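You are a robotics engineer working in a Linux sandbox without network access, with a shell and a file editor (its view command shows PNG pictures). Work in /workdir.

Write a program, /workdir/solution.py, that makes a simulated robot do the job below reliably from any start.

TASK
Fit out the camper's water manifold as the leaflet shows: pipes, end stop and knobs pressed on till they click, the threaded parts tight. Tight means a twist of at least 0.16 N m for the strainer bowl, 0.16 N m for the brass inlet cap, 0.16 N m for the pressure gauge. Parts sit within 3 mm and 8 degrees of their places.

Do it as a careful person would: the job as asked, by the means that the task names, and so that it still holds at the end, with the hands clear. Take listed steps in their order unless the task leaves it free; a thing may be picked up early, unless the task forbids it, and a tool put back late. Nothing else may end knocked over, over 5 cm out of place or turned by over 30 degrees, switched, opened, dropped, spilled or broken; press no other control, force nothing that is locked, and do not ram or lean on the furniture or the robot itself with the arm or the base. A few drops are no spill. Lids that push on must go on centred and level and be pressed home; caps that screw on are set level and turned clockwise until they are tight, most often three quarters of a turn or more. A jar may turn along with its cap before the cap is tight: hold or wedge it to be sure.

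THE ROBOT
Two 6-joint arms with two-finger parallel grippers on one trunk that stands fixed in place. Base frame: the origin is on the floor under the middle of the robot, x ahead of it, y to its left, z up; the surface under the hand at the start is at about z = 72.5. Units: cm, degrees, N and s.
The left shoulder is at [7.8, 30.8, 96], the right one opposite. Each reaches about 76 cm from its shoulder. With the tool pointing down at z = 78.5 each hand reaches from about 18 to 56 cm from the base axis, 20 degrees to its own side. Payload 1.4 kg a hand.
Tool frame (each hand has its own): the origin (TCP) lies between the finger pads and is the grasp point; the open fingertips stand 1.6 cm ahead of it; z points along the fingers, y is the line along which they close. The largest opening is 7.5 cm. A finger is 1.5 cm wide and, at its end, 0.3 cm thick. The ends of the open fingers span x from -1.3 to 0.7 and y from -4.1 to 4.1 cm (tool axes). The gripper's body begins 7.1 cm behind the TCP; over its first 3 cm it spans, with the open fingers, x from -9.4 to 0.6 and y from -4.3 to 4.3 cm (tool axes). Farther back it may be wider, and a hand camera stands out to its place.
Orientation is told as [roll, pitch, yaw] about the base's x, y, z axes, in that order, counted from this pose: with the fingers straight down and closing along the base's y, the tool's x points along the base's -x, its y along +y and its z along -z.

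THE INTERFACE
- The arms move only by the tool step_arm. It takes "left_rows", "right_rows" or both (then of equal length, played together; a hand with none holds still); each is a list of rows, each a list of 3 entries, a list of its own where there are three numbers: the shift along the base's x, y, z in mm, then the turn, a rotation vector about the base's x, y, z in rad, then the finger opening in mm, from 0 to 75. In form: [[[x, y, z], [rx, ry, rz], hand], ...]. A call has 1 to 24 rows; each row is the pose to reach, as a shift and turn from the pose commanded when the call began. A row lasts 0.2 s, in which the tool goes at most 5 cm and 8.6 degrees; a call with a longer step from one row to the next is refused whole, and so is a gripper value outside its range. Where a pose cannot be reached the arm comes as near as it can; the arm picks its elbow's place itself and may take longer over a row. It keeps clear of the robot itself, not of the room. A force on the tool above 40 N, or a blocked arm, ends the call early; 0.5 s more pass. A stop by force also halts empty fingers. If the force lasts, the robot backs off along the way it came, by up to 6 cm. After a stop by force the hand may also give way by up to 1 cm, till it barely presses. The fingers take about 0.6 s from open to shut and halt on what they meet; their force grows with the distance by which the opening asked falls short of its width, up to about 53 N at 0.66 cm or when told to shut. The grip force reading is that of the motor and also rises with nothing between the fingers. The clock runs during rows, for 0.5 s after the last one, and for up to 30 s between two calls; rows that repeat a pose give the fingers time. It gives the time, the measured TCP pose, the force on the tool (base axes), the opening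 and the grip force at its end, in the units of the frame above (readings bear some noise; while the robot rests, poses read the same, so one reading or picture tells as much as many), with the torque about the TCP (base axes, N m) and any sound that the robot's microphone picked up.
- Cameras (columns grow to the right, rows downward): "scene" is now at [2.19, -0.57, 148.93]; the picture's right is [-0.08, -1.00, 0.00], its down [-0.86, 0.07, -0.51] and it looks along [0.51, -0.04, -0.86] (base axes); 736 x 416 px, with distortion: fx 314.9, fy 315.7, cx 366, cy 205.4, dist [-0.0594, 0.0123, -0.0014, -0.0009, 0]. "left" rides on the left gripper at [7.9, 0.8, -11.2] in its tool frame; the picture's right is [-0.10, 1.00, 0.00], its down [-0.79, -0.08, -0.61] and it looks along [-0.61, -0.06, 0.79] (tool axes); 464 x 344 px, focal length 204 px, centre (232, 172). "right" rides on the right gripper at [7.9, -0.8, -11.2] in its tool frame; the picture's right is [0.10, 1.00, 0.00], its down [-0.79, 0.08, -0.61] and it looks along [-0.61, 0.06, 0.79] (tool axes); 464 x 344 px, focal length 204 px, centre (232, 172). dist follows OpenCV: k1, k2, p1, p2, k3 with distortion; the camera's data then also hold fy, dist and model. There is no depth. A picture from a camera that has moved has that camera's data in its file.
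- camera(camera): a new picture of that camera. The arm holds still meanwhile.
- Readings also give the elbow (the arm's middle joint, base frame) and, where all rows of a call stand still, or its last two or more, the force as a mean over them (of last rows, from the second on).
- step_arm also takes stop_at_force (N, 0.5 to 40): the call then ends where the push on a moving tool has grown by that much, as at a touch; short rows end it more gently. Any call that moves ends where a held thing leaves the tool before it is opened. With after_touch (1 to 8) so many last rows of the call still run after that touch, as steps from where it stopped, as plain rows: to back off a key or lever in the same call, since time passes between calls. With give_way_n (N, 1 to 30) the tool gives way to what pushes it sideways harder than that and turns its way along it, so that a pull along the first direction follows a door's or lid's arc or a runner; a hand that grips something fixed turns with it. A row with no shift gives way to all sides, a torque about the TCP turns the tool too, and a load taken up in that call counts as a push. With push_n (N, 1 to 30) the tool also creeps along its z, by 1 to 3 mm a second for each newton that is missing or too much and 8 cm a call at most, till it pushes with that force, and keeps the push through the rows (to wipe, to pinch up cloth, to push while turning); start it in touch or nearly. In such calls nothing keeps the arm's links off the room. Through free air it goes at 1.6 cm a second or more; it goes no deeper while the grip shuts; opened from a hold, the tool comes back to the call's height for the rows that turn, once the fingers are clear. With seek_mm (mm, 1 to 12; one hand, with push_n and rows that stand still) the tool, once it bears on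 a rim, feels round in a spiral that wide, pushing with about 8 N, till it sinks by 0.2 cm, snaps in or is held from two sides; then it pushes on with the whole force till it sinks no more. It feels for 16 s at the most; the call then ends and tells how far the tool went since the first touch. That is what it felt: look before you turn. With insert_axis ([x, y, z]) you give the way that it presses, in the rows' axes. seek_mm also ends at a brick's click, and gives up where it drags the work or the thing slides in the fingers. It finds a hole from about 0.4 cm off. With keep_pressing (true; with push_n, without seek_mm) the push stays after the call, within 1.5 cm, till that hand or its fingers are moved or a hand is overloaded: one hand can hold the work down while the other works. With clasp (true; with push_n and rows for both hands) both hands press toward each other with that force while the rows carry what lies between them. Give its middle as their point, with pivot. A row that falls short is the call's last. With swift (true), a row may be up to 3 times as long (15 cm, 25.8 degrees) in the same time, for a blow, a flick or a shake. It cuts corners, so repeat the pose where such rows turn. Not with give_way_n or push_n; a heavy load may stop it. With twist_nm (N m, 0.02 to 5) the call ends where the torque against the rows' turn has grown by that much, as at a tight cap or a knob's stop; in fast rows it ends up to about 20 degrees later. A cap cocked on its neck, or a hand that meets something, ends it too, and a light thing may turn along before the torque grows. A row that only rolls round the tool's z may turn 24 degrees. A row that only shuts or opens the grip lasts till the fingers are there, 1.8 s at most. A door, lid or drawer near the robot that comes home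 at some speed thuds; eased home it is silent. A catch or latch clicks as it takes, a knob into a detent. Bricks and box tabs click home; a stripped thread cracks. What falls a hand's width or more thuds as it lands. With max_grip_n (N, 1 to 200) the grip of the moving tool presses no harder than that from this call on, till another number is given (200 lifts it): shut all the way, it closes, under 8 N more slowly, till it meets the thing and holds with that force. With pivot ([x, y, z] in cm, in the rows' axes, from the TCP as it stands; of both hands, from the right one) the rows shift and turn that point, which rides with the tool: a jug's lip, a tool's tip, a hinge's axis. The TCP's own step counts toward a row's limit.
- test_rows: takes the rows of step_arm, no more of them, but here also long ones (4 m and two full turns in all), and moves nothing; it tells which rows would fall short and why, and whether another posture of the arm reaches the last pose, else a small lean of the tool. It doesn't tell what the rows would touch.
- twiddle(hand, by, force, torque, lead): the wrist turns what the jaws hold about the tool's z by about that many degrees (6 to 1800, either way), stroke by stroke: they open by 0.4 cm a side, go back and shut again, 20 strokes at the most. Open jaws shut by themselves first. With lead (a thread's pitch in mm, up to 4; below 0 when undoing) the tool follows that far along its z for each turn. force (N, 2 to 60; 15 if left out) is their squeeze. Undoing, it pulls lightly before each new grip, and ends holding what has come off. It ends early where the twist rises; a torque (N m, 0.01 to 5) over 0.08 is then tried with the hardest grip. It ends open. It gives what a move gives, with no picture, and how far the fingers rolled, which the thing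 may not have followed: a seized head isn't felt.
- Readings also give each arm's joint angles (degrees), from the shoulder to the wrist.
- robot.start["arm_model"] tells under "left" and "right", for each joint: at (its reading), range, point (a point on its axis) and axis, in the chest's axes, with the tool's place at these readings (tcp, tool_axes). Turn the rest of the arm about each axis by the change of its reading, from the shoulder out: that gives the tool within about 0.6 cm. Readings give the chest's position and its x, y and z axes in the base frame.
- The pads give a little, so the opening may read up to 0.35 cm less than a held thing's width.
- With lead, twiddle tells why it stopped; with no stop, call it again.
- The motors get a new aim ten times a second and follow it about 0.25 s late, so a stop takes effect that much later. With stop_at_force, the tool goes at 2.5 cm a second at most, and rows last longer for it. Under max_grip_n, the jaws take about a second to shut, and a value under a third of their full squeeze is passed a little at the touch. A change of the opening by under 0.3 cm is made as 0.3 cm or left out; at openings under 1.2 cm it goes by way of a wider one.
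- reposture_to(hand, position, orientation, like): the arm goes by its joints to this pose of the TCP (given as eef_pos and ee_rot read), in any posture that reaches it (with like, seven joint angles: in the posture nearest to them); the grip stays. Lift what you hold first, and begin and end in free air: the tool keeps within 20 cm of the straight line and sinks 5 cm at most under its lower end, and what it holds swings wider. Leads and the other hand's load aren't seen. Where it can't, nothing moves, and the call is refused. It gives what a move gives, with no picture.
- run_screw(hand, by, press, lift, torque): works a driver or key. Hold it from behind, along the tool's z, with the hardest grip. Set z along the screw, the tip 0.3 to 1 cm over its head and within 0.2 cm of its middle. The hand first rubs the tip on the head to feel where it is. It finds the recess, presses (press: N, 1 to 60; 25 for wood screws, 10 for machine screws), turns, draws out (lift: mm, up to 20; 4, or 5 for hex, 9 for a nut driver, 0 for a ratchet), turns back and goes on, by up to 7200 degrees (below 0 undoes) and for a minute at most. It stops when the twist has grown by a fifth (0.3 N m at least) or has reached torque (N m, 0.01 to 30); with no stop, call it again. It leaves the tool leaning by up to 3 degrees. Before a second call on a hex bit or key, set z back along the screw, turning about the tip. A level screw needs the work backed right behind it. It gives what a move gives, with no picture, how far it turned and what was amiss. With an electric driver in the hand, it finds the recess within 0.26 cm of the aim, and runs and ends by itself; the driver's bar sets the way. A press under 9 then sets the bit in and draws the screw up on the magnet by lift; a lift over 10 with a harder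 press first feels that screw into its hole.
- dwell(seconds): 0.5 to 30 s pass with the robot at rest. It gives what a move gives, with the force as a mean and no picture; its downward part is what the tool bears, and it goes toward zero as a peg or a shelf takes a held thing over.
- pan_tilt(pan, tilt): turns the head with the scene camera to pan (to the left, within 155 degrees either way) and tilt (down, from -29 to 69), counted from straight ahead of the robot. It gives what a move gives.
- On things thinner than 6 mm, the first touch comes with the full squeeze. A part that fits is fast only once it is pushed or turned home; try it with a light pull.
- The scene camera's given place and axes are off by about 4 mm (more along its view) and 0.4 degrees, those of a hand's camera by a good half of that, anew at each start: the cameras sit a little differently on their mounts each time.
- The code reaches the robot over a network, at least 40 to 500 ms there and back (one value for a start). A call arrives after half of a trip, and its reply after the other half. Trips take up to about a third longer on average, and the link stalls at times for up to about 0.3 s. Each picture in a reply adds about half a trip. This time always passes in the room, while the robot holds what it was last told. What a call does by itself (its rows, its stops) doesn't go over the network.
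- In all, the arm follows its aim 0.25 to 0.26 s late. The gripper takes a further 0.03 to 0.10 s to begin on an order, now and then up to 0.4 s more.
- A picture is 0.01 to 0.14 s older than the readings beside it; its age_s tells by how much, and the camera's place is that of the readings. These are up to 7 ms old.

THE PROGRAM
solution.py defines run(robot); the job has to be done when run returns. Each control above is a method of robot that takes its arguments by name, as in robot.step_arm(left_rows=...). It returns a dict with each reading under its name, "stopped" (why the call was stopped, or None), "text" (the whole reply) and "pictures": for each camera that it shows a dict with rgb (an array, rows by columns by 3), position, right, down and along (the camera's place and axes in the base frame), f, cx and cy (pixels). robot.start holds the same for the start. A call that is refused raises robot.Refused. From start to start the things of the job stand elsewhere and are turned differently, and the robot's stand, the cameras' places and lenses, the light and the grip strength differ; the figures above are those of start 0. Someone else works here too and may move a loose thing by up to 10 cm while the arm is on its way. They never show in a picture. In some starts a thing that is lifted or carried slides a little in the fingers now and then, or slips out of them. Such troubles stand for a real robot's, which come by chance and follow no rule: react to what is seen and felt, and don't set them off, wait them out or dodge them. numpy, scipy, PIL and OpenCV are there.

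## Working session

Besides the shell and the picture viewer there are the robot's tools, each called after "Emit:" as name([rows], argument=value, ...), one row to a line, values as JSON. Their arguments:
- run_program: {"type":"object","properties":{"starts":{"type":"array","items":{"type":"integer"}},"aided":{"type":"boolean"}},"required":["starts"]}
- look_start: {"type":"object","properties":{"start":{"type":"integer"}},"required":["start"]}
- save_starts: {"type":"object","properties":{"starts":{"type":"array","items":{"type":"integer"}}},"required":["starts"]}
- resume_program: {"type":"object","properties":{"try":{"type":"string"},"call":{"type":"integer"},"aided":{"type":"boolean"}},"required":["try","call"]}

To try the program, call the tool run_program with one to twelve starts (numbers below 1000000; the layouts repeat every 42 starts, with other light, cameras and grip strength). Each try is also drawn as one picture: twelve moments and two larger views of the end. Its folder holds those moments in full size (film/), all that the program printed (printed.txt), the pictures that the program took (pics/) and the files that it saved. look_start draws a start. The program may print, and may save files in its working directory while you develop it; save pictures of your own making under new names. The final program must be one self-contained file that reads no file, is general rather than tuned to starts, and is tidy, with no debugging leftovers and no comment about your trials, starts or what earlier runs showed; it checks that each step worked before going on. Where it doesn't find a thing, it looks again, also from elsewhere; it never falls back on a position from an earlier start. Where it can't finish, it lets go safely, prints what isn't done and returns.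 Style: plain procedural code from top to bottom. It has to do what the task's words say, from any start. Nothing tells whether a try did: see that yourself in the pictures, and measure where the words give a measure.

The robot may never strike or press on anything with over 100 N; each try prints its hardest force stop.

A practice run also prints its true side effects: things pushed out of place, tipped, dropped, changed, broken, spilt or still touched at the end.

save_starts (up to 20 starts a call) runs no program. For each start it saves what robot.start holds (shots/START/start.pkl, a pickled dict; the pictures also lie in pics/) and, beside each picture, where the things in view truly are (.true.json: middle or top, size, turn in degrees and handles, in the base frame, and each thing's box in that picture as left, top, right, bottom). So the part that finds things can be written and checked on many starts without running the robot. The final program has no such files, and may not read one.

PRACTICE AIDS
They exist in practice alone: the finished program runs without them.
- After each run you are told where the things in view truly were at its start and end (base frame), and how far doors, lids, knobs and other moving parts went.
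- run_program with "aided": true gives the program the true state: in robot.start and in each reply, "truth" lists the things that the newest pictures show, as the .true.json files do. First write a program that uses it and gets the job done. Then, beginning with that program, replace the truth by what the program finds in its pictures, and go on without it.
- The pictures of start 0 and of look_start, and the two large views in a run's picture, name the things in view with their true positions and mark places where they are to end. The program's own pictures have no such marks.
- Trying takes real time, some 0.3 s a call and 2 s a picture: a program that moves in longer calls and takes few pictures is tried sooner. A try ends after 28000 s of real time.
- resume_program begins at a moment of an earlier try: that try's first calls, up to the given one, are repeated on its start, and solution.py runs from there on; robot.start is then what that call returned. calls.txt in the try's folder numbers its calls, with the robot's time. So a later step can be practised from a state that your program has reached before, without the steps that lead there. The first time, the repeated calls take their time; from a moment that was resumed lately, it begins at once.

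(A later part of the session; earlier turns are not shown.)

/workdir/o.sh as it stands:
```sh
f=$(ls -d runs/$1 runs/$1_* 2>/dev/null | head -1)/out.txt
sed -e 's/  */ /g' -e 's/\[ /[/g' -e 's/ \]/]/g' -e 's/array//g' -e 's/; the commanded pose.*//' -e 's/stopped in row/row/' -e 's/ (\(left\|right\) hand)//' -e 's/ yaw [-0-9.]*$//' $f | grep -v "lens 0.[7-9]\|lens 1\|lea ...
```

Emit:
run_program(starts=[9,11,12,13,14,15,16,18,19,20,21,33], aided=true)

```text
start 9: the program crashed; ended at 108 s after 25 calls; force stops 0; side effects: none; picture: runs/024_start9/film.png
truly, at the start (base frame, cm): strainer screen middle [41.3, 14.7, 74.3], turned -150.0 degrees; blue pipe middle [49.5, -11.5, 76.3], turned -85.0 degrees; blue valve knob middle [51.0, 39.8, 73.6], turned -70.0 degrees; blue pipe middle [54.8, -11.1, 76.3], turned -85.0 degrees; blue valve knob middle [46.0, 48.8, 73.6], turned 119.0 degrees; red pipe middle [50.0, -18.1, 76.3], turned -85.0 degrees; red valve knob middle [41.2, 38.7, 73.6], turned 173.0 degrees; red pipe middle [55.4, -17.7, 76.3], turned -85.0 degrees; red valve knob middle [68.3, 50.3, 73.6], turned -76.0 degrees; end stop middle [60.7, -28.3, 73.5], turned 170.0 degrees; strainer bowl middle [58.2, 39.6, 74.7], turned -50.0 degrees; brass inlet cap middle [38.0, 5.4, 73.2], turned 59.0 degrees; pressure gauge middle [49.9, -24.3, 74.2], turned 176.0 degrees; pump head middle [42.5, -50.0, 75.0], turned -90.0 degrees; manifold panel middle [54.4, 13.0, 75.4], turned -90.0 degrees; furred valve plate middle [54.5, -51.0, 73.1], turned -90.0 degrees
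truly, at the end (base frame, cm): strainer screen middle [41.3, 14.7, 74.3], turned -150.0 degrees; blue pipe middle [49.5, -11.5, 76.3], turned -85.0 degrees; blue valve knob middle [51.0, 39.8, 73.6], turned -70.0 degrees; blue pipe middle [54.8, -11.1, 76.3], turned -85.0 degrees; blue valve knob middle [46.0, 48.8, 73.6], turned 119.0 degrees; red pipe middle [50.0, -18.1, 76.3], turned -85.0 degrees; red valve knob middle [41.2, 38.7, 73.6], turned 173.0 degrees; red pipe middle [55.4, -17.7, 76.3], turned -85.0 degrees; red valve knob middle [68.3, 50.3, 73.6], turned -76.0 degrees; end stop middle [60.7, -28.3, 73.5], turned 170.0 degrees; strainer bowl middle [58.2, 39.6, 74.7], turned -50.0 degrees; brass inlet cap middle [38.0, 5.4, 73.2], turned 59.0 degrees; pressure gauge middle [49.9, -24.3, 74.2], turned 176.0 degrees; parts board middle [55.1, -14.4, 73.5], turned -85.0 degrees; torn diaphragm middle [64.0, -51.0, 73.0], turned -90.0 degrees; furred valve plate middle [54.5, -51.0, 73.1], turned -90.0 degrees
Traceback (most recent call last):
  File "solution.py", line 1731, in run
    fit_out(job, seat)
    ~~~~~~~^^^^^^^^^^^
  File "solution.py", line 1706, in fit_out
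    set_on(job, fetch(job, seat), seat)
                ~~~~~^^^^^^^^^^^
  File "solution.py", line 1459, in fetch
    axes = approach(job, arm, part, grip)
  File "solution.py", line 1309, in approach
    doubtful = not sight_part(job, view, part) and len(part["votes"]) == 1
                   ~~~~~~~~~~^^^^^^^^^^^^^^^^^
  File "solution.py", line 901, in sight_part
    foot, axis, share, _ = fits[best]
    ^^^^^^^^^^^^^^^^^^^^
ValueError: too many values to unpack (expected 4)

start 11: the program crashed; ended at 102 s after 26 calls; force stops 0; side effects: none; picture: runs/024_start11/film.png
truly, at the start (base frame, cm): strainer screen middle [35.5, 0.6, 74.3], turned -22.0 degrees; blue pipe middle [42.5, -19.3, 76.3], turned -63.0 degrees; blue valve knob middle [36.1, 33.5, 73.6], turned -35.0 degrees; blue pipe middle [47.3, -16.9, 76.3], turned -63.0 degrees; blue valve knob middle [47.5, 46.7, 73.6], turned -57.0 degrees; red pipe middle [45.4, -25.2, 76.3], turned -63.0 degrees; red valve knob middle [40.5, 21.4, 73.6], turned -155.0 degrees; red pipe middle [50.3, -22.7, 76.3], turned -63.0 degrees; red valve knob middle [56.2, 31.7, 73.6], turned 105.0 degrees; end stop middle [65.6, 0.7, 73.5], turned 122.0 degrees; strainer bowl middle [66.3, 45.0, 74.7], turned -136.0 degrees; brass inlet cap middle [33.5, -24.4, 73.2], turned 135.0 degrees; pressure gauge middle [65.3, -24.1, 74.2], turned 92.0 degrees; pump head middle [42.5, -55.0, 75.0], turned -90.0 degrees; manifold panel middle [54.4, 8.0, 75.4], turned -90.0 degrees; furred valve plate middle [54.5, -56.0, 73.1], turned -90.0 degrees
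truly, at the end (base frame, cm): strainer screen middle [35.5, 0.6, 74.3], turned -22.0 degrees; blue pipe middle [42.5, -19.3, 76.3], turned -63.0 degrees; blue valve knob middle [36.1, 33.5, 73.6], turned -35.0 degrees; blue pipe middle [47.3, -16.9, 76.3], turned -63.0 degrees; blue valve knob middle [47.5, 46.7, 73.6], turned -57.0 degrees; red valve knob middle [40.5, 21.4, 73.6], turned -155.0 degrees; red valve knob middle [56.2, 31.7, 73.6], turned 105.0 degrees; end stop middle [65.6, 0.7, 73.5], turned 122.0 degrees; strainer bowl middle [66.3, 45.0, 74.7], turned -136.0 degrees; brass inlet cap middle [33.5, -24.4, 73.2], turned 135.0 degrees; pressure gauge middle [65.3, -24.1, 74.2], turned 92.0 degrees; leaflet middle [80.0, 0.7, 85.8], turned -88.0 degrees; manifold panel middle [54.4, 8.0, 75.4], turned -90.0 degrees; parts board middle [48.8, -19.8, 73.5], turned -63.0 degrees
Traceback (most recent call last):
  File "solution.py", line 1731, in run
    fit_out(job, seat)
    ~~~~~~~^^^^^^^^^^^
  File "solution.py", line 1706, in fit_out
    set_on(job, fetch(job, seat), seat)
                ~~~~~^^^^^^^^^^^
  File "solution.py", line 1459, in fetch
    axes = approach(job, arm, part, grip)
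  File "solution.py", line 1309, in approach
    doubtful = not sight_part(job, view, part) and len(part["votes"]) == 1
                   ~~~~~~~~~~^^^^^^^^^^^^^^^^^
  File "solution.py", line 901, in sight_part
    foot, axis, share, _ = fits[best]
    ^^^^^^^^^^^^^^^^^^^^
ValueError: too many values to unpack (expected 4)

start 12: the program crashed; ended at 110 s after 26 calls; force stops 0; side effects: none; picture: runs/024_start12/film.png
truly, at the start (base frame, cm): strainer screen middle [37.2, 5.9, 74.3], turned 179.0 degrees; blue pipe middle [50.6, -14.3, 76.3], turned -96.0 degrees; blue valve knob middle [33.1, 21.1, 73.6], turned 135.0 degrees; blue pipe middle [56.0, -14.8, 76.3], turned -96.0 degrees; blue valve knob middle [34.7, 43.3, 73.6], turned 77.0 degrees; red pipe middle [49.9, -20.9, 76.3], turned -96.0 degrees; red valve knob middle [37.9, 27.9, 73.6], turned -124.0 degrees; red pipe middle [55.3, -21.4, 76.3], turned -96.0 degrees; red valve knob middle [56.0, 37.3, 73.6], turned 151.0 degrees; end stop middle [70.2, -17.4, 73.5], turned -97.0 degrees; strainer bowl middle [58.3, 45.0, 74.7], turned 29.0 degrees; brass inlet cap middle [31.6, -9.9, 73.2], turned 133.0 degrees; pressure gauge middle [44.6, -21.8, 74.2], turned 156.0 degrees; manifold panel middle [49.4, 8.0, 75.4], turned -90.0 degrees; parts board middle [55.6, -18.1, 73.5], turned -96.0 degrees; pump head middle [37.5, -55.0, 75.0], turned -90.0 degrees
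truly, at the end (base frame, cm): strainer screen middle [37.2, 5.9, 74.3], turned 179.0 degrees; blue pipe middle [50.6, -14.3, 76.3], turned -96.0 degrees; blue valve knob middle [33.1, 21.1, 73.6], turned 135.0 degrees; blue pipe middle [56.0, -14.8, 76.3], turned -96.0 degrees; blue valve knob middle [34.7, 43.3, 73.6], turned 77.0 degrees; red pipe middle [49.9, -20.9, 76.3], turned -96.0 degrees; red valve knob middle [37.9, 27.9, 73.6], turned -124.0 degrees; red pipe middle [55.3, -21.4, 76.3], turned -96.0 degrees; red valve knob middle [56.0, 37.3, 73.6], turned 151.0 degrees; end stop middle [70.2, -17.4, 73.5], turned -97.0 degrees; strainer bowl middle [58.3, 45.0, 74.7], turned 29.0 degrees; brass inlet cap middle [31.6, -9.9, 73.2], turned 133.0 degrees; pressure gauge middle [44.6, -21.8, 74.2], turned 156.0 degrees; parts board middle [55.6, -18.1, 73.5], turned -96.0 degrees; manifold panel middle [49.4, 8.0, 75.4], turned -90.0 degrees; leaflet middle [77.3, 19.3, 85.8], turned -98.0 degrees
Traceback (most recent call last):
  File "solution.py", line 1731, in run
    fit_out(job, seat)
    ~~~~~~~^^^^^^^^^^^
  File "solution.py", line 1706, in fit_out
    set_on(job, fetch(job, seat), seat)
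                ~~~~~^^^^^^^^^^^
  File "solution.py", line 1459, in fetch
    axes = approach(job, arm, part, grip)
  File "solution.py", line 1309, in approach
    doubtful = not sight_part(job, view, part) and len(part["votes"]) == 1
                   ~~~~~~~~~~^^^^^^^^^^^^^^^^^
  File "solution.py", line 901, in sight_part
    foot, axis, share, _ = fits[best]
    ^^^^^^^^^^^^^^^^^^^^
ValueError: too many values to unpack (expected 4)

start 13: the program crashed; ended at 107 s after 28 calls; force stops 0; side effects: none; picture: runs/024_start13/film.png
truly, at the start (base frame, cm): strainer screen middle [47.5, 38.5, 74.3], turned 132.0 degrees; blue pipe middle [48.8, -23.1, 76.3], turned -88.0 degrees; blue valve knob middle [37.9, 6.8, 73.6], turned 93.0 degrees; blue pipe middle [54.2, -22.9, 76.3], turned -88.0 degrees; blue valve knob middle [62.9, 31.3, 73.6], turned -91.0 degrees; red pipe middle [49.0, -29.7, 76.3], turned -88.0 degrees; red valve knob middle [40.6, 17.7, 73.6], turned -22.0 degrees; red pipe middle [54.4, -29.5, 76.3], turned -88.0 degrees; red valve knob middle [47.6, 33.3, 73.6], turned 90.0 degrees; end stop middle [69.9, -18.8, 73.6], turned -45.0 degrees; strainer bowl middle [42.6, -0.9, 74.7], turned 159.0 degrees; brass inlet cap middle [59.3, -37.0, 73.2], turned -100.0 degrees; pressure gauge middle [66.6, -36.9, 74.2], turned 42.0 degrees; pump head middle [47.5, -60.0, 75.0], turned -90.0 degrees; manifold panel middle [59.4, 3.0, 75.4], turned -90.0 degrees; parts board middle [54.3, -26.2, 73.5], turned -88.0 degrees
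truly, at the end (base frame, cm): strainer screen middle [47.5, 38.5, 74.3], turned 132.0 degrees; blue pipe middle [48.8, -23.1, 76.3], turned -88.0 degrees; blue valve knob middle [37.9, 6.8, 73.6], turned 93.0 degrees; blue pipe middle [54.2, -22.9, 76.3], turned -88.0 degrees; blue valve knob middle [62.9, 31.3, 73.6], turned -91.0 degrees; red pipe middle [49.0, -29.7, 76.3], turned -88.0 degrees; red valve knob middle [40.6, 17.7, 73.6], turned -22.0 degrees; red pipe middle [54.4, -29.5, 76.3], turned -88.0 degrees; red valve knob middle [47.6, 33.3, 73.6], turned 90.0 degrees; end stop middle [69.9, -18.8, 73.6], turned -45.0 degrees; strainer bowl middle [42.6, -0.9, 74.7], turned 159.0 degrees; pressure gauge middle [66.6, -36.9, 74.2], turned 42.0 degrees; parts board middle [54.3, -26.2, 73.5], turned -88.0 degrees; manifold panel middle [59.4, 3.0, 75.4], turned -90.0 degrees; leaflet middle [84.7, 14.8, 85.8], turned -83.0 degrees; torn diaphragm middle [69.0, -61.0, 73.0], turned -90.0 degrees
Traceback (most recent call last):
  File "solution.py", line 1731, in run
    fit_out(job, seat)
    ~~~~~~~^^^^^^^^^^^
  File "solution.py", line 1706, in fit_out
    set_on(job, fetch(job, seat), seat)
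                ~~~~~^^^^^^^^^^^
  File "solution.py", line 1459, in fetch
    axes = approach(job, arm, part, grip)
  File "solution.py", line 1309, in approach
    doubtful = not sight_part(job, view, part) and len(part["votes"]) == 1
                   ~~~~~~~~~~^^^^^^^^^^^^^^^^^
  File "solution.py", line 901, in sight_part
    foot, axis, share, _ = fits[best]
    ^^^^^^^^^^^^^^^^^^^^
ValueError: too many values to unpack (expected 4)

start 14: the program crashed; ended at 103 s after 25 calls; force stops 0; side effects: none; picture: runs/024_start14/film.png
truly, at the start (base frame, cm): strainer screen middle [55.8, 38.2, 74.3], turned -65.0 degrees; blue pipe middle [48.6, -13.8, 76.3], turned -93.0 degrees; blue valve knob middle [50.8, 30.8, 73.6], turned 108.0 degrees; blue pipe middle [53.9, -14.1, 76.3], turned -93.0 degrees; blue valve knob middle [61.7, 36.4, 73.6], turned 57.0 degrees; red pipe middle [48.2, -20.4, 76.3], turned -93.0 degrees; red valve knob middle [66.9, 20.3, 73.6], turned -5.0 degrees; red pipe middle [53.6, -20.7, 76.3], turned -93.0 degrees; red valve knob middle [42.0, 42.2, 73.6], turned 116.0 degrees; end stop middle [46.1, -36.0, 73.5], turned -177.0 degrees; strainer bowl middle [44.0, 34.4, 74.7], turned 141.0 degrees; brass inlet cap middle [38.0, 16.8, 73.2], turned 64.0 degrees; pressure gauge middle [65.5, -27.9, 74.2], turned 161.0 degrees; pump head middle [42.5, -55.0, 75.0], turned -90.0 degrees; furred valve plate middle [54.5, -56.0, 73.1], turned -90.0 degrees
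truly, at the end (base frame, cm): strainer screen middle [55.8, 38.2, 74.3], turned -65.0 degrees; blue pipe middle [48.6, -13.8, 76.3], turned -93.0 degrees; blue valve knob middle [50.8, 30.8, 73.6], turned 108.0 degrees; blue pipe middle [53.9, -14.1, 76.3], turned -93.0 degrees; blue valve knob middle [61.7, 36.4, 73.6], turned 57.0 degrees; red pipe middle [48.2, -20.4, 76.3], turned -93.0 degrees; red valve knob middle [66.9, 20.3, 73.6], turned -5.0 degrees; red pipe middle [53.6, -20.7, 76.3], turned -93.0 degrees; red valve knob middle [42.0, 42.2, 73.6], turned 116.0 degrees; end stop middle [46.1, -36.0, 73.5], turned -177.0 degrees; strainer bowl middle [44.0, 34.4, 74.7], turned 141.0 degrees; brass inlet cap middle [38.0, 16.8, 73.2], turned 64.0 degrees; pressure gauge middle [65.5, -27.9, 74.2], turned 161.0 degrees; parts board middle [53.7, -17.4, 73.5], turned -93.0 degrees; pump head middle [42.5, -55.0, 75.0], turned -90.0 degrees; furred valve plate middle [54.5, -56.0, 73.1], turned -90.0 degrees
Traceback (most recent call last):
  File "solution.py", line 1731, in run
    fit_out(job, seat)
    ~~~~~~~^^^^^^^^^^^
  File "solution.py", line 1706, in fit_out
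    set_on(job, fetch(job, seat), seat)
                ~~~~~^^^^^^^^^^^
  File "solution.py", line 1459, in fetch
    axes = approach(job, arm, part, grip)
  File "solution.py", line 1309, in approach
    doubtful = not sight_part(job, view, part) and len(part["votes"]) == 1
                   ~~~~~~~~~~^^^^^^^^^^^^^^^^^
  File "solution.py", line 901, in sight_part
    foot, axis, share, _ = fits[best]
    ^^^^^^^^^^^^^^^^^^^^
ValueError: too many values to unpack (expected 4)

start 15: the program crashed; ended at 120 s after 29 calls; force stops 0; side effects: none; picture: runs/024_start15/film.png
truly, at the start (base frame, cm): strainer screen middle [51.9, 35.4, 74.3], turned -178.0 degrees; blue pipe middle [50.4, -21.4, 76.3], turned -88.0 degrees; blue valve knob middle [55.7, 28.2, 73.6], turned -80.0 degrees; blue pipe middle [55.8, -21.2, 76.3], turned -88.0 degrees; blue valve knob middle [43.6, 34.9, 73.6], turned -21.0 degrees; red pipe middle [50.7, -28.0, 76.3], turned -88.0 degrees; red pipe middle [56.1, -27.8, 76.3], turned -88.0 degrees; red valve knob middle [33.0, 38.8, 73.6], turned -147.0 degrees; end stop middle [61.9, 7.8, 73.6], turned 114.0 degrees; strainer bowl middle [62.5, 22.6, 74.7], turned -22.0 degrees; brass inlet cap middle [60.8, -35.3, 73.2], turned 136.0 degrees; pressure gauge middle [31.2, -30.2, 74.2], turned 128.0 degrees; manifold panel middle [49.4, 3.0, 75.4], turned -90.0 degrees; pump head middle [37.5, -60.0, 75.0], turned -90.0 degrees; furred valve plate middle [49.5, -61.0, 73.1], turned -90.0 degrees; parts board middle [55.9, -24.5, 73.5], turned -88.0 degrees
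truly, at the end (base frame, cm): blue pipe middle [50.4, -21.4, 76.3], turned -88.0 degrees; blue valve knob middle [55.7, 28.2, 73.6], turned -80.0 degrees; blue pipe middle [55.8, -21.2, 76.3], turned -88.0 degrees; red pipe middle [50.7, -28.0, 76.3], turned -88.0 degrees; red valve knob middle [48.0, 26.1, 73.6], turned 112.0 degrees; red pipe middle [56.1, -27.8, 76.3], turned -88.0 degrees; end stop middle [61.9, 7.8, 73.6], turned 114.0 degrees; strainer bowl middle [62.5, 22.6, 74.7], turned -22.0 degrees; brass inlet cap middle [60.8, -35.3, 73.2], turned 136.0 degrees; pressure gauge middle [31.2, -30.2, 74.2], turned 128.0 degrees; manifold panel middle [49.4, 3.0, 75.4], turned -90.0 degrees; leaflet middle [79.2, 6.1, 85.8], turned -92.0 degrees; parts board middle [55.9, -24.5, 73.5], turned -88.0 degrees; pump head middle [37.5, -60.0, 75.0], turned -90.0 degrees; furred valve plate middle [49.5, -61.0, 73.1], turned -90.0 degrees
Traceback (most recent call last):
  File "solution.py", line 1731, in run
    fit_out(job, seat)
    ~~~~~~~^^^^^^^^^^^
  File "solution.py", line 1706, in fit_out
    set_on(job, fetch(job, seat), seat)
                ~~~~~^^^^^^^^^^^
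  File "solution.py", line 1459, in fetch
    axes = approach(job, arm, part, grip)
  File "solution.py", line 1309, in approach
    doubtful = not sight_part(job, view, part) and len(part["votes"]) == 1
                   ~~~~~~~~~~^^^^^^^^^^^^^^^^^
  File "solution.py", line 901, in sight_part
    foot, axis, share, _ = fits[best]
    ^^^^^^^^^^^^^^^^^^^^
ValueError: too many values to unpack (expected 4)

start 16: the program crashed; ended at 107 s after 25 calls; force stops 0; side effects: none; picture: runs/024_start16/film.png
truly, at the start (base frame, cm): strainer screen middle [46.8, 29.8, 74.3], turned 111.0 degrees; blue pipe middle [41.4, -27.6, 76.3], turned -89.0 degrees; blue valve knob middle [45.3, 24.8, 73.6], turned -7.0 degrees; blue pipe middle [46.8, -27.5, 76.3], turned -89.0 degrees; blue valve knob middle [54.9, 35.3, 73.6], turned -117.0 degrees; red pipe middle [41.5, -34.2, 76.3], turned -89.0 degrees; red valve knob middle [50.4, 20.1, 73.6], turned 107.0 degrees; red pipe middle [46.9, -34.1, 76.3], turned -89.0 degrees; red valve knob middle [40.3, 36.9, 73.6], turned 179.0 degrees; end stop middle [72.1, -30.0, 73.5], turned -66.0 degrees; strainer bowl middle [36.7, 14.3, 74.7], turned 134.0 degrees; pressure gauge middle [35.7, -13.9, 74.2], turned 136.0 degrees; parts board middle [46.9, -30.8, 73.5], turned -89.0 degrees; manifold panel middle [54.3, -2.0, 75.4], turned -90.0 degrees
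truly, at the end (base frame, cm): strainer screen middle [46.8, 29.8, 74.3], turned 111.0 degrees; blue pipe middle [41.4, -27.6, 76.3], turned -89.0 degrees; blue valve knob middle [45.3, 24.8, 73.6], turned -7.0 degrees; blue pipe middle [46.8, -27.5, 76.3], turned -89.0 degrees; blue valve knob middle [54.9, 35.3, 73.6], turned -117.0 degrees; red pipe middle [41.5, -34.2, 76.3], turned -89.0 degrees; red valve knob middle [50.4, 20.1, 73.6], turned 107.0 degrees; red pipe middle [46.9, -34.1, 76.3], turned -89.0 degrees; red valve knob middle [40.3, 36.9, 73.6], turned 179.0 degrees; end stop middle [72.1, -30.0, 73.5], turned -66.0 degrees; strainer bowl middle [36.7, 14.3, 74.7], turned 134.0 degrees; brass inlet cap middle [61.7, -42.0, 73.2], turned 37.0 degrees; pressure gauge middle [35.7, -13.9, 74.2], turned 136.0 degrees; parts board middle [46.9, -30.8, 73.5], turned -89.0 degrees; leaflet middle [80.8, -2.8, 85.8], turned -81.0 degrees; manifold panel middle [54.3, -2.0, 75.4], turned -90.0 degrees
Traceback (most recent call last):
  File "solution.py", line 1731, in run
    fit_out(job, seat)
    ~~~~~~~^^^^^^^^^^^
  File "solution.py", line 1706, in fit_out
    set_on(job, fetch(job, seat), seat)
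                ~~~~~^^^^^^^^^^^
  File "solution.py", line 1459, in fetch
    axes = approach(job, arm, part, grip)
  File "solution.py", line 1309, in approach
    doubtful = not sight_part(job, view, part) and len(part["votes"]) == 1
                   ~~~~~~~~~~^^^^^^^^^^^^^^^^^
  File "solution.py", line 901, in sight_part
    foot, axis, share, _ = fits[best]
    ^^^^^^^^^^^^^^^^^^^^
ValueError: too many values to unpack (expected 4)

start 18: the program crashed; ended at 110 s after 25 calls; force stops 0; side effects: none; picture: runs/024_start18/film.png
truly, at the start (base frame, cm): strainer screen middle [47.7, 34.2, 74.3], turned -114.0 degrees; blue pipe middle [48.8, -9.4, 76.3], turned -82.0 degrees; blue valve knob middle [42.4, 34.1, 73.6], turned -67.0 degrees; blue pipe middle [54.1, -8.7, 76.3], turned -82.0 degrees; blue valve knob middle [56.9, 43.1, 73.6], turned -148.0 degrees; red pipe middle [49.7, -16.0, 76.3], turned -82.0 degrees; red valve knob middle [35.2, 36.9, 73.6], turned -83.0 degrees; red pipe middle [55.0, -15.3, 76.3], turned -82.0 degrees; red valve knob middle [43.3, 39.9, 73.6], turned 178.0 degrees; end stop middle [74.9, -22.6, 73.5], turned -28.0 degrees; strainer bowl middle [55.4, 49.9, 74.7], turned 177.0 degrees; brass inlet cap middle [40.8, 10.7, 73.2], turned -136.0 degrees; pressure gauge middle [38.2, -18.4, 74.2], turned -19.0 degrees; pump head middle [42.5, -50.0, 75.0], turned -90.0 degrees; manifold panel middle [54.4, 13.0, 75.4], turned -90.0 degrees; furred valve plate middle [54.5, -51.0, 73.1], turned -90.0 degrees
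truly, at the end (base frame, cm): strainer screen middle [47.7, 34.2, 74.3], turned -114.0 degrees; blue pipe middle [48.8, -9.4, 76.3], turned -82.0 degrees; blue valve knob middle [42.4, 34.1, 73.6], turned -67.0 degrees; blue pipe middle [54.1, -8.7, 76.3], turned -82.0 degrees; blue valve knob middle [56.9, 43.1, 73.6], turned -148.0 degrees; red pipe middle [49.7, -16.0, 76.3], turned -82.0 degrees; red valve knob middle [35.2, 36.9, 73.6], turned -83.0 degrees; red pipe middle [55.0, -15.3, 76.3], turned -82.0 degrees; red valve knob middle [43.3, 39.9, 73.6], turned 178.0 degrees; end stop middle [74.9, -22.6, 73.5], turned -28.0 degrees; strainer bowl middle [55.4, 49.9, 74.7], turned 177.0 degrees; brass inlet cap middle [40.8, 10.7, 73.2], turned -136.0 degrees; pressure gauge middle [38.2, -18.4, 74.2], turned -19.0 degrees; parts board middle [54.6, -12.0, 73.5], turned -82.0 degrees; leaflet middle [79.1, 3.8, 85.8], turned -97.0 degrees; torn diaphragm middle [64.0, -51.0, 73.0], turned -90.0 degrees
Traceback (most recent call last):
  File "solution.py", line 1731, in run
    fit_out(job, seat)
    ~~~~~~~^^^^^^^^^^^
  File "solution.py", line 1706, in fit_out
    set_on(job, fetch(job, seat), seat)
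                ~~~~~^^^^^^^^^^^
  File "solution.py", line 1459, in fetch
    axes = approach(job, arm, part, grip)
  File "solution.py", line 1309, in approach
    doubtful = not sight_part(job, view, part) and len(part["votes"]) == 1
                   ~~~~~~~~~~^^^^^^^^^^^^^^^^^
  File "solution.py", line 901, in sight_part
    foot, axis, share, _ = fits[best]
    ^^^^^^^^^^^^^^^^^^^^
ValueError: too many values to unpack (expected 4)

start 19: the program crashed; ended at 106 s after 26 calls; force stops 0; side effects: none; picture: runs/024_start19/film.png
truly, at the start (base frame, cm): strainer screen middle [59.3, 37.2, 74.3], turned 86.0 degrees; blue pipe middle [41.2, -24.6, 76.3], turned -102.0 degrees; blue valve knob middle [36.2, 27.4, 73.6], turned -97.0 degrees; blue pipe middle [46.5, -25.7, 76.3], turned -102.0 degrees; blue valve knob middle [43.4, 27.0, 73.6], turned 105.0 degrees; red pipe middle [39.8, -31.0, 76.3], turned -102.0 degrees; red valve knob middle [34.3, 14.3, 73.6], turned -32.0 degrees; red pipe middle [45.1, -32.1, 76.3], turned -102.0 degrees; red valve knob middle [28.1, 38.7, 73.6], turned 173.0 degrees; end stop middle [61.5, -30.8, 73.5], turned 47.0 degrees; strainer bowl middle [54.7, 29.1, 74.7], turned -108.0 degrees; brass inlet cap middle [36.7, -13.4, 73.2], turned 74.0 degrees; pressure gauge middle [34.9, -24.4, 74.2], turned 112.0 degrees; parts board middle [45.8, -28.9, 73.5], turned -102.0 degrees; manifold panel middle [49.4, 3.0, 75.4], turned -90.0 degrees; pump head middle [37.5, -60.0, 75.0], turned -90.0 degrees
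truly, at the end (base frame, cm): strainer screen middle [59.3, 37.2, 74.3], turned 86.0 degrees; blue pipe middle [41.2, -24.6, 76.3], turned -102.0 degrees; blue valve knob middle [36.2, 27.4, 73.6], turned -97.0 degrees; blue pipe middle [46.5, -25.7, 76.3], turned -102.0 degrees; blue valve knob middle [43.4, 27.0, 73.6], turned 105.0 degrees; red pipe middle [39.8, -31.0, 76.3], turned -102.0 degrees; red valve knob middle [34.3, 14.3, 73.6], turned -32.0 degrees; red pipe middle [45.1, -32.1, 76.3], turned -102.0 degrees; red valve knob middle [28.1, 38.7, 73.6], turned 173.0 degrees; end stop middle [61.5, -30.8, 73.5], turned 47.0 degrees; strainer bowl middle [54.7, 29.1, 74.7], turned -108.0 degrees; brass inlet cap middle [36.7, -13.4, 73.2], turned 74.0 degrees; pressure gauge middle [34.9, -24.4, 74.2], turned 112.0 degrees; parts board middle [45.8, -28.9, 73.5], turned -102.0 degrees; leaflet middle [75.6, -7.5, 85.8], turned -93.0 degrees; manifold panel middle [49.4, 3.0, 75.4], turned -90.0 degrees
Traceback (most recent call last):
  File "solution.py", line 1731, in run
    fit_out(job, seat)
    ~~~~~~~^^^^^^^^^^^
  File "solution.py", line 1706, in fit_out
    set_on(job, fetch(job, seat), seat)
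                ~~~~~^^^^^^^^^^^
  File "solution.py", line 1459, in fetch
    axes = approach(job, arm, part, grip)
  File "solution.py", line 1309, in approach
    doubtful = not sight_part(job, view, part) and len(part["votes"]) == 1
                   ~~~~~~~~~~^^^^^^^^^^^^^^^^^
  File "solution.py", line 901, in sight_part
    foot, axis, share, _ = fits[best]
    ^^^^^^^^^^^^^^^^^^^^
ValueError: too many values to unpack (expected 4)

start 20: the program crashed; ended at 110 s after 27 calls; force stops 0; side effects: none; picture: runs/024_start20/film.png
truly, at the start (base frame, cm): strainer screen middle [37.4, 3.1, 74.3], turned 73.0 degrees; blue pipe middle [43.1, -31.2, 76.3], turned -90.0 degrees; blue valve knob middle [42.4, 14.9, 73.6], turned -54.0 degrees; blue pipe middle [48.5, -31.2, 76.3], turned -90.0 degrees; blue valve knob middle [46.1, 25.6, 73.6], turned -53.0 degrees; red pipe middle [43.1, -37.8, 76.3], turned -90.0 degrees; red valve knob middle [33.1, 14.8, 73.6], turned -179.0 degrees; red pipe middle [48.5, -37.8, 76.3], turned -90.0 degrees; red valve knob middle [30.6, 30.1, 73.6], turned 31.0 degrees; end stop middle [55.1, -27.5, 73.6], turned 175.0 degrees; strainer bowl middle [62.8, 16.1, 74.7], turned -37.0 degrees; brass inlet cap middle [37.5, -24.8, 73.2], turned 70.0 degrees; pressure gauge middle [53.5, -44.4, 74.2], turned 92.0 degrees; manifold panel middle [49.3, -7.0, 75.4], turned -90.0 degrees; parts board middle [48.5, -34.5, 73.5], turned -90.0 degrees
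truly, at the end (base frame, cm): strainer screen middle [37.4, 3.1, 74.3], turned 73.0 degrees; blue pipe middle [43.1, -31.2, 76.3], turned -90.0 degrees; blue valve knob middle [42.4, 14.9, 73.6], turned -54.0 degrees; blue pipe middle [48.5, -31.2, 76.3], turned -90.0 degrees; blue valve knob middle [46.1, 25.6, 73.6], turned -53.0 degrees; red pipe middle [43.1, -37.8, 76.3], turned -90.0 degrees; red valve knob middle [33.1, 14.8, 73.6], turned -179.0 degrees; red pipe middle [48.5, -37.8, 76.3], turned -90.0 degrees; red valve knob middle [30.6, 30.1, 73.6], turned 31.0 degrees; end stop middle [55.1, -27.5, 73.6], turned 175.0 degrees; strainer bowl middle [62.8, 16.1, 74.7], turned -37.0 degrees; brass inlet cap middle [37.5, -24.8, 73.2], turned 70.0 degrees; pressure gauge middle [53.5, -44.4, 74.2], turned 92.0 degrees; parts board middle [48.5, -34.5, 73.5], turned -90.0 degrees; manifold panel middle [49.3, -7.0, 75.4], turned -90.0 degrees; leaflet middle [77.8, -16.9, 85.8], turned -88.0 degrees
Traceback (most recent call last):
  File "solution.py", line 1731, in run
    fit_out(job, seat)
    ~~~~~~~^^^^^^^^^^^
  File "solution.py", line 1706, in fit_out
    set_on(job, fetch(job, seat), seat)
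                ~~~~~^^^^^^^^^^^
  File "solution.py", line 1459, in fetch
    axes = approach(job, arm, part, grip)
  File "solution.py", line 1309, in approach
    doubtful = not sight_part(job, view, part) and len(part["votes"]) == 1
                   ~~~~~~~~~~^^^^^^^^^^^^^^^^^
  File "solution.py", line 901, in sight_part
    foot, axis, share, _ = fits[best]
    ^^^^^^^^^^^^^^^^^^^^
ValueError: too many values to unpack (expected 4)

start 21: the program crashed; ended at 113 s after 27 calls; force stops 0; side effects: none; picture: runs/024_start21/film.png
truly, at the start (base frame, cm): strainer screen middle [29.1, 27.3, 74.3], turned -62.0 degrees; blue pipe middle [42.1, -24.5, 76.3], turned -76.0 degrees; blue valve knob middle [36.4, 22.8, 73.6], turned -90.0 degrees; blue pipe middle [47.3, -23.2, 76.3], turned -76.0 degrees; blue valve knob middle [34.4, 31.6, 73.6], turned -109.0 degrees; red pipe middle [43.7, -30.9, 76.3], turned -76.0 degrees; red valve knob middle [40.8, 30.8, 73.6], turned -54.0 degrees; red pipe middle [48.9, -29.6, 76.3], turned -76.0 degrees; red valve knob middle [50.2, 39.7, 73.6], turned -156.0 degrees; end stop middle [60.8, -28.9, 73.5], turned 126.0 degrees; strainer bowl middle [63.7, 10.4, 74.7], turned 4.0 degrees; brass inlet cap middle [34.2, -17.4, 73.2], turned -22.0 degrees; pressure gauge middle [37.4, -1.2, 74.2], turned 111.0 degrees; pump head middle [37.5, -60.0, 75.0], turned -90.0 degrees; manifold panel middle [49.4, 3.0, 75.4], turned -90.0 degrees; furred valve plate middle [49.5, -61.0, 73.1], turned -90.0 degrees
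truly, at the end (base frame, cm): strainer screen middle [29.1, 27.3, 74.3], turned -62.0 degrees; blue pipe middle [42.1, -24.5, 76.3], turned -76.0 degrees; blue valve knob middle [36.4, 22.8, 73.6], turned -90.0 degrees; blue pipe middle [47.3, -23.2, 76.3], turned -76.0 degrees; blue valve knob middle [34.4, 31.6, 73.6], turned -109.0 degrees; red pipe middle [43.7, -30.9, 76.3], turned -76.0 degrees; red valve knob middle [40.8, 30.8, 73.6], turned -54.0 degrees; red pipe middle [48.9, -29.6, 76.3], turned -76.0 degrees; red valve knob middle [50.2, 39.7, 73.6], turned -156.0 degrees; end stop middle [60.8, -28.9, 73.5], turned 126.0 degrees; strainer bowl middle [63.7, 10.4, 74.7], turned 4.0 degrees; brass inlet cap middle [34.2, -17.4, 73.2], turned -22.0 degrees; pressure gauge middle [37.4, -1.2, 74.2], turned 111.0 degrees; parts board middle [48.1, -26.4, 73.5], turned -76.0 degrees; leaflet middle [78.7, -3.2, 85.8], turned -91.0 degrees; manifold panel middle [49.4, 3.0, 75.4], turned -90.0 degrees
Traceback (most recent call last):
  File "solution.py", line 1731, in run
    fit_out(job, seat)
    ~~~~~~~^^^^^^^^^^^
  File "solution.py", line 1706, in fit_out
    set_on(job, fetch(job, seat), seat)
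                ~~~~~^^^^^^^^^^^
  File "solution.py", line 1459, in fetch
    axes = approach(job, arm, part, grip)
  File "solution.py", line 1309, in approach
    doubtful = not sight_part(job, view, part) and len(part["votes"]) == 1
                   ~~~~~~~~~~^^^^^^^^^^^^^^^^^
  File "solution.py", line 901, in sight_part
    foot, axis, share, _ = fits[best]
    ^^^^^^^^^^^^^^^^^^^^
ValueError: too many values to unpack (expected 4)

start 33: the program crashed; ended at 106 s after 25 calls; force stops 0; side effects: none; picture: runs/024_start33/film.png
truly, at the start (base frame, cm): strainer screen middle [61.8, 35.0, 74.3], turned -49.0 degrees; blue pipe middle [47.0, -24.5, 76.3], turned -102.0 degrees; blue valve knob middle [55.4, 21.1, 73.6], turned -105.0 degrees; blue pipe middle [52.3, -25.6, 76.3], turned -102.0 degrees; blue valve knob middle [37.4, 26.7, 73.6], turned -104.0 degrees; red pipe middle [45.6, -31.0, 76.3], turned -102.0 degrees; red valve knob middle [45.3, 24.9, 73.6], turned 103.0 degrees; red pipe middle [50.9, -32.1, 76.3], turned -102.0 degrees; red valve knob middle [35.5, 32.6, 73.6], turned -35.0 degrees; end stop middle [65.3, -31.4, 73.5], turned -179.0 degrees; strainer bowl middle [53.1, 28.6, 74.7], turned 0.0 degrees; brass inlet cap middle [77.7, -32.1, 73.2], turned -125.0 degrees; pressure gauge middle [44.1, -41.1, 74.2], turned 170.0 degrees; pump head middle [42.5, -65.0, 75.0], turned -90.0 degrees; parts board middle [51.6, -28.9, 73.5], turned -102.0 degrees; furred valve plate middle [54.5, -66.0, 73.1], turned -90.0 degrees
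truly, at the end (base frame, cm): strainer screen middle [61.8, 35.0, 74.3], turned -49.0 degrees; blue pipe middle [47.0, -24.5, 76.3], turned -102.0 degrees; blue valve knob middle [55.4, 21.1, 73.6], turned -105.0 degrees; blue pipe middle [52.3, -25.6, 76.3], turned -102.0 degrees; blue valve knob middle [37.4, 26.7, 73.6], turned -104.0 degrees; red pipe middle [45.6, -31.0, 76.3], turned -102.0 degrees; red valve knob middle [45.3, 24.9, 73.6], turned 103.0 degrees; red pipe middle [50.9, -32.1, 76.3], turned -102.0 degrees; red valve knob middle [35.5, 32.6, 73.6], turned -35.0 degrees; end stop middle [65.3, -31.4, 73.5], turned -179.0 degrees; strainer bowl middle [53.1, 28.6, 74.7], turned 0.0 degrees; brass inlet cap middle [77.7, -32.1, 73.2], turned -125.0 degrees; pressure gauge middle [44.1, -41.1, 74.2], turned 170.0 degrees; parts board middle [51.6, -28.9, 73.5], turned -102.0 degrees; manifold panel middle [54.3, -2.0, 75.4], turned -90.0 degrees; torn diaphragm middle [64.0, -66.0, 73.0], turned -90.0 degrees
Traceback (most recent call last):
  File "solution.py", line 1731, in run
    fit_out(job, seat)
    ~~~~~~~^^^^^^^^^^^
  File "solution.py", line 1706, in fit_out
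    set_on(job, fetch(job, seat), seat)
                ~~~~~^^^^^^^^^^^
  File "solution.py", line 1459, in fetch
    axes = approach(job, arm, part, grip)
  File "solution.py", line 1309, in approach
    doubtful = not sight_part(job, view, part) and len(part["votes"]) == 1
                   ~~~~~~~~~~^^^^^^^^^^^^^^^^^
  File "solution.py", line 901, in sight_part
    foot, axis, share, _ = fits[best]
    ^^^^^^^^^^^^^^^^^^^^
ValueError: too many values to unpack (expected 4)
```

```bash
cd /workdir && sh o.sh mock_start12 | grep -n "PLAN\|SETBACK" | sed -e 's/ pad / p/' -e 's/ pick / /' -e 's/ total / /' | cut -c1-150 | sed -n 2,16p; sh o.sh mock_start12 | grep -B14 -m1 "does not stay" | cut -c1-140
```

```text
32:[39] PLAN ('end stop', 4.0, -13.5) right phi 48 y 0.0 p0.53 2.52 8.46 from [35.06 -24.38] to None
58:[62] PLAN ('blue pipe', 4.0, 5.5) left phi 40 y 0.0 p0.0 1.38 5.6 from [50.71 -14.69] to None
73:[76] SETBACK the left arm was stopped: left the tool
76:[79] PLAN ('blue pipe', 4.0, 5.5) right phi 44 y 0.0 p0.0 1.11 6.35 from [56.12 -15.14] to None
102:[102] PLAN ('blue pipe', 4.0, 0.8) right phi 92 y 0.0 p2.7 6.07 27.53 from [49.07 -11.84] to (([33.62, -3.81, 73.26]), ([-0.5 , 0.87, 0.]))
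121:[120] PLAN ('blue pipe', 4.0, 0.8) left phi -40 y 0.0 p1.64 7.17 13.08 from [33.62 -3.82] to None
128:[126] PLAN ('blue pipe', 4.0, 0.8) left phi -40 y 0.0 p1.64 4.96 10.86 from [33.59 -3.69] to None
132:[129] PLAN ('blue pipe', 4.0, 0.8) left phi -40 y 0.0 p1.64 4.92 10.82 from [33.62 -3.77] to None
136:[132] PLAN ('blue pipe', 4.0, 0.8) left phi -40 y 0.0 p1.64 4.91 10.81 from [33.63 -3.77] to None
140:[135] PLAN ('blue pipe', 4.0, 0.8) left phi -40 y 0.0 p1.64 4.89 10.79 from [33.65 -3.8] to None
144:[138] PLAN ('blue pipe', 4.0, 0.8) left phi -40 y 0.0 p1.64 4.94 10.84 from [33.64 -3.79] to None
148:[141] PLAN ('blue pipe', 4.0, 0.8) left phi -40 y 0.0 p1.64 4.9 10.8 from [33.63 -3.78] to None
152:[144] SETBACK the blue pipe would not come to lie so that it can be fitted
156:[148] PLAN ('blue pipe', 4.0, 0.8) right phi 56 y 0.0 p2.14 6.97 14.73 from [30.42 1.85] to None
187:[176] PLAN ('red pipe', 4.0, -3.9) right phi 32 y 0.0 p0.0 0.53 3.21 from [55.45 -21.53] to None
[364] >> {} [''] [42.21, 10.03, 75.43] F [0, 0, 0] M [0, 0, 0] w 2.74 50
[365] >> {} [''] [41.66, 10.28, 74.76] F [0, 0, 0] M [0, 0, 0] w 2.74 50
[366] >> {} [''] [41.1, 10.53, 74.09] F [0, 0, 0] M [0, 0, 0] w 2.74 50
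[367] >> {} [''] [40.53, 10.79, 73.45] F [0, 0, 0] M [0, 0, 0] w 2.74 50
[368] >> {} [''] [39.96, 11.06, 72.82] F [0, 0, 0] M [0, 0, 0] w 2.74 50
[369] >> {} [''] [39.37, 11.33, 72.21] F [0, 0, 0] M [0, 0, 0] w 2.74 50
[369] pressed 37.5 0 [-88.7 39.5 -98.83] [0, 0, 0]
[370] >> {} [''] [47.03, 7.92, 83.01] F [0, 0, 0] M [0, 0, 0] w 2.74 50
[371] >> {'max_grip_n': 200} [''] [47.03, 7.92, 83.01] F [0, 0, 0] M [0, 0, 0] w 4.44 0
[372] >> {} [''] [46.79, 8.06, 86.49] F [0, 0, 0] M [0, 0, 0] w 4.44 0
[373] SITS blue knob ax [-0.4 -0.1] 0.08 [0.39 -1.04 5.6] | err [-0.5 45.9 5.6] tilt 0 0
[374] >> {} [''] [46.92, 7.73, 86.52] F [0, 0, 0] M [0, 0, 0] w 4.5 0
[375] >> {} [''] [46.92, 7.73, 86.52] F [0, 0, 0] M [0, 0, 0] w 4.5 0
[376] SITS blue knob ax [-0.9 1.9] 0.07 [0.88 -2.63 5.81] | err [-0.1 44.6 5.8] tilt 0 0
[376] SETBACK the blue knob does not stay on its seat
```

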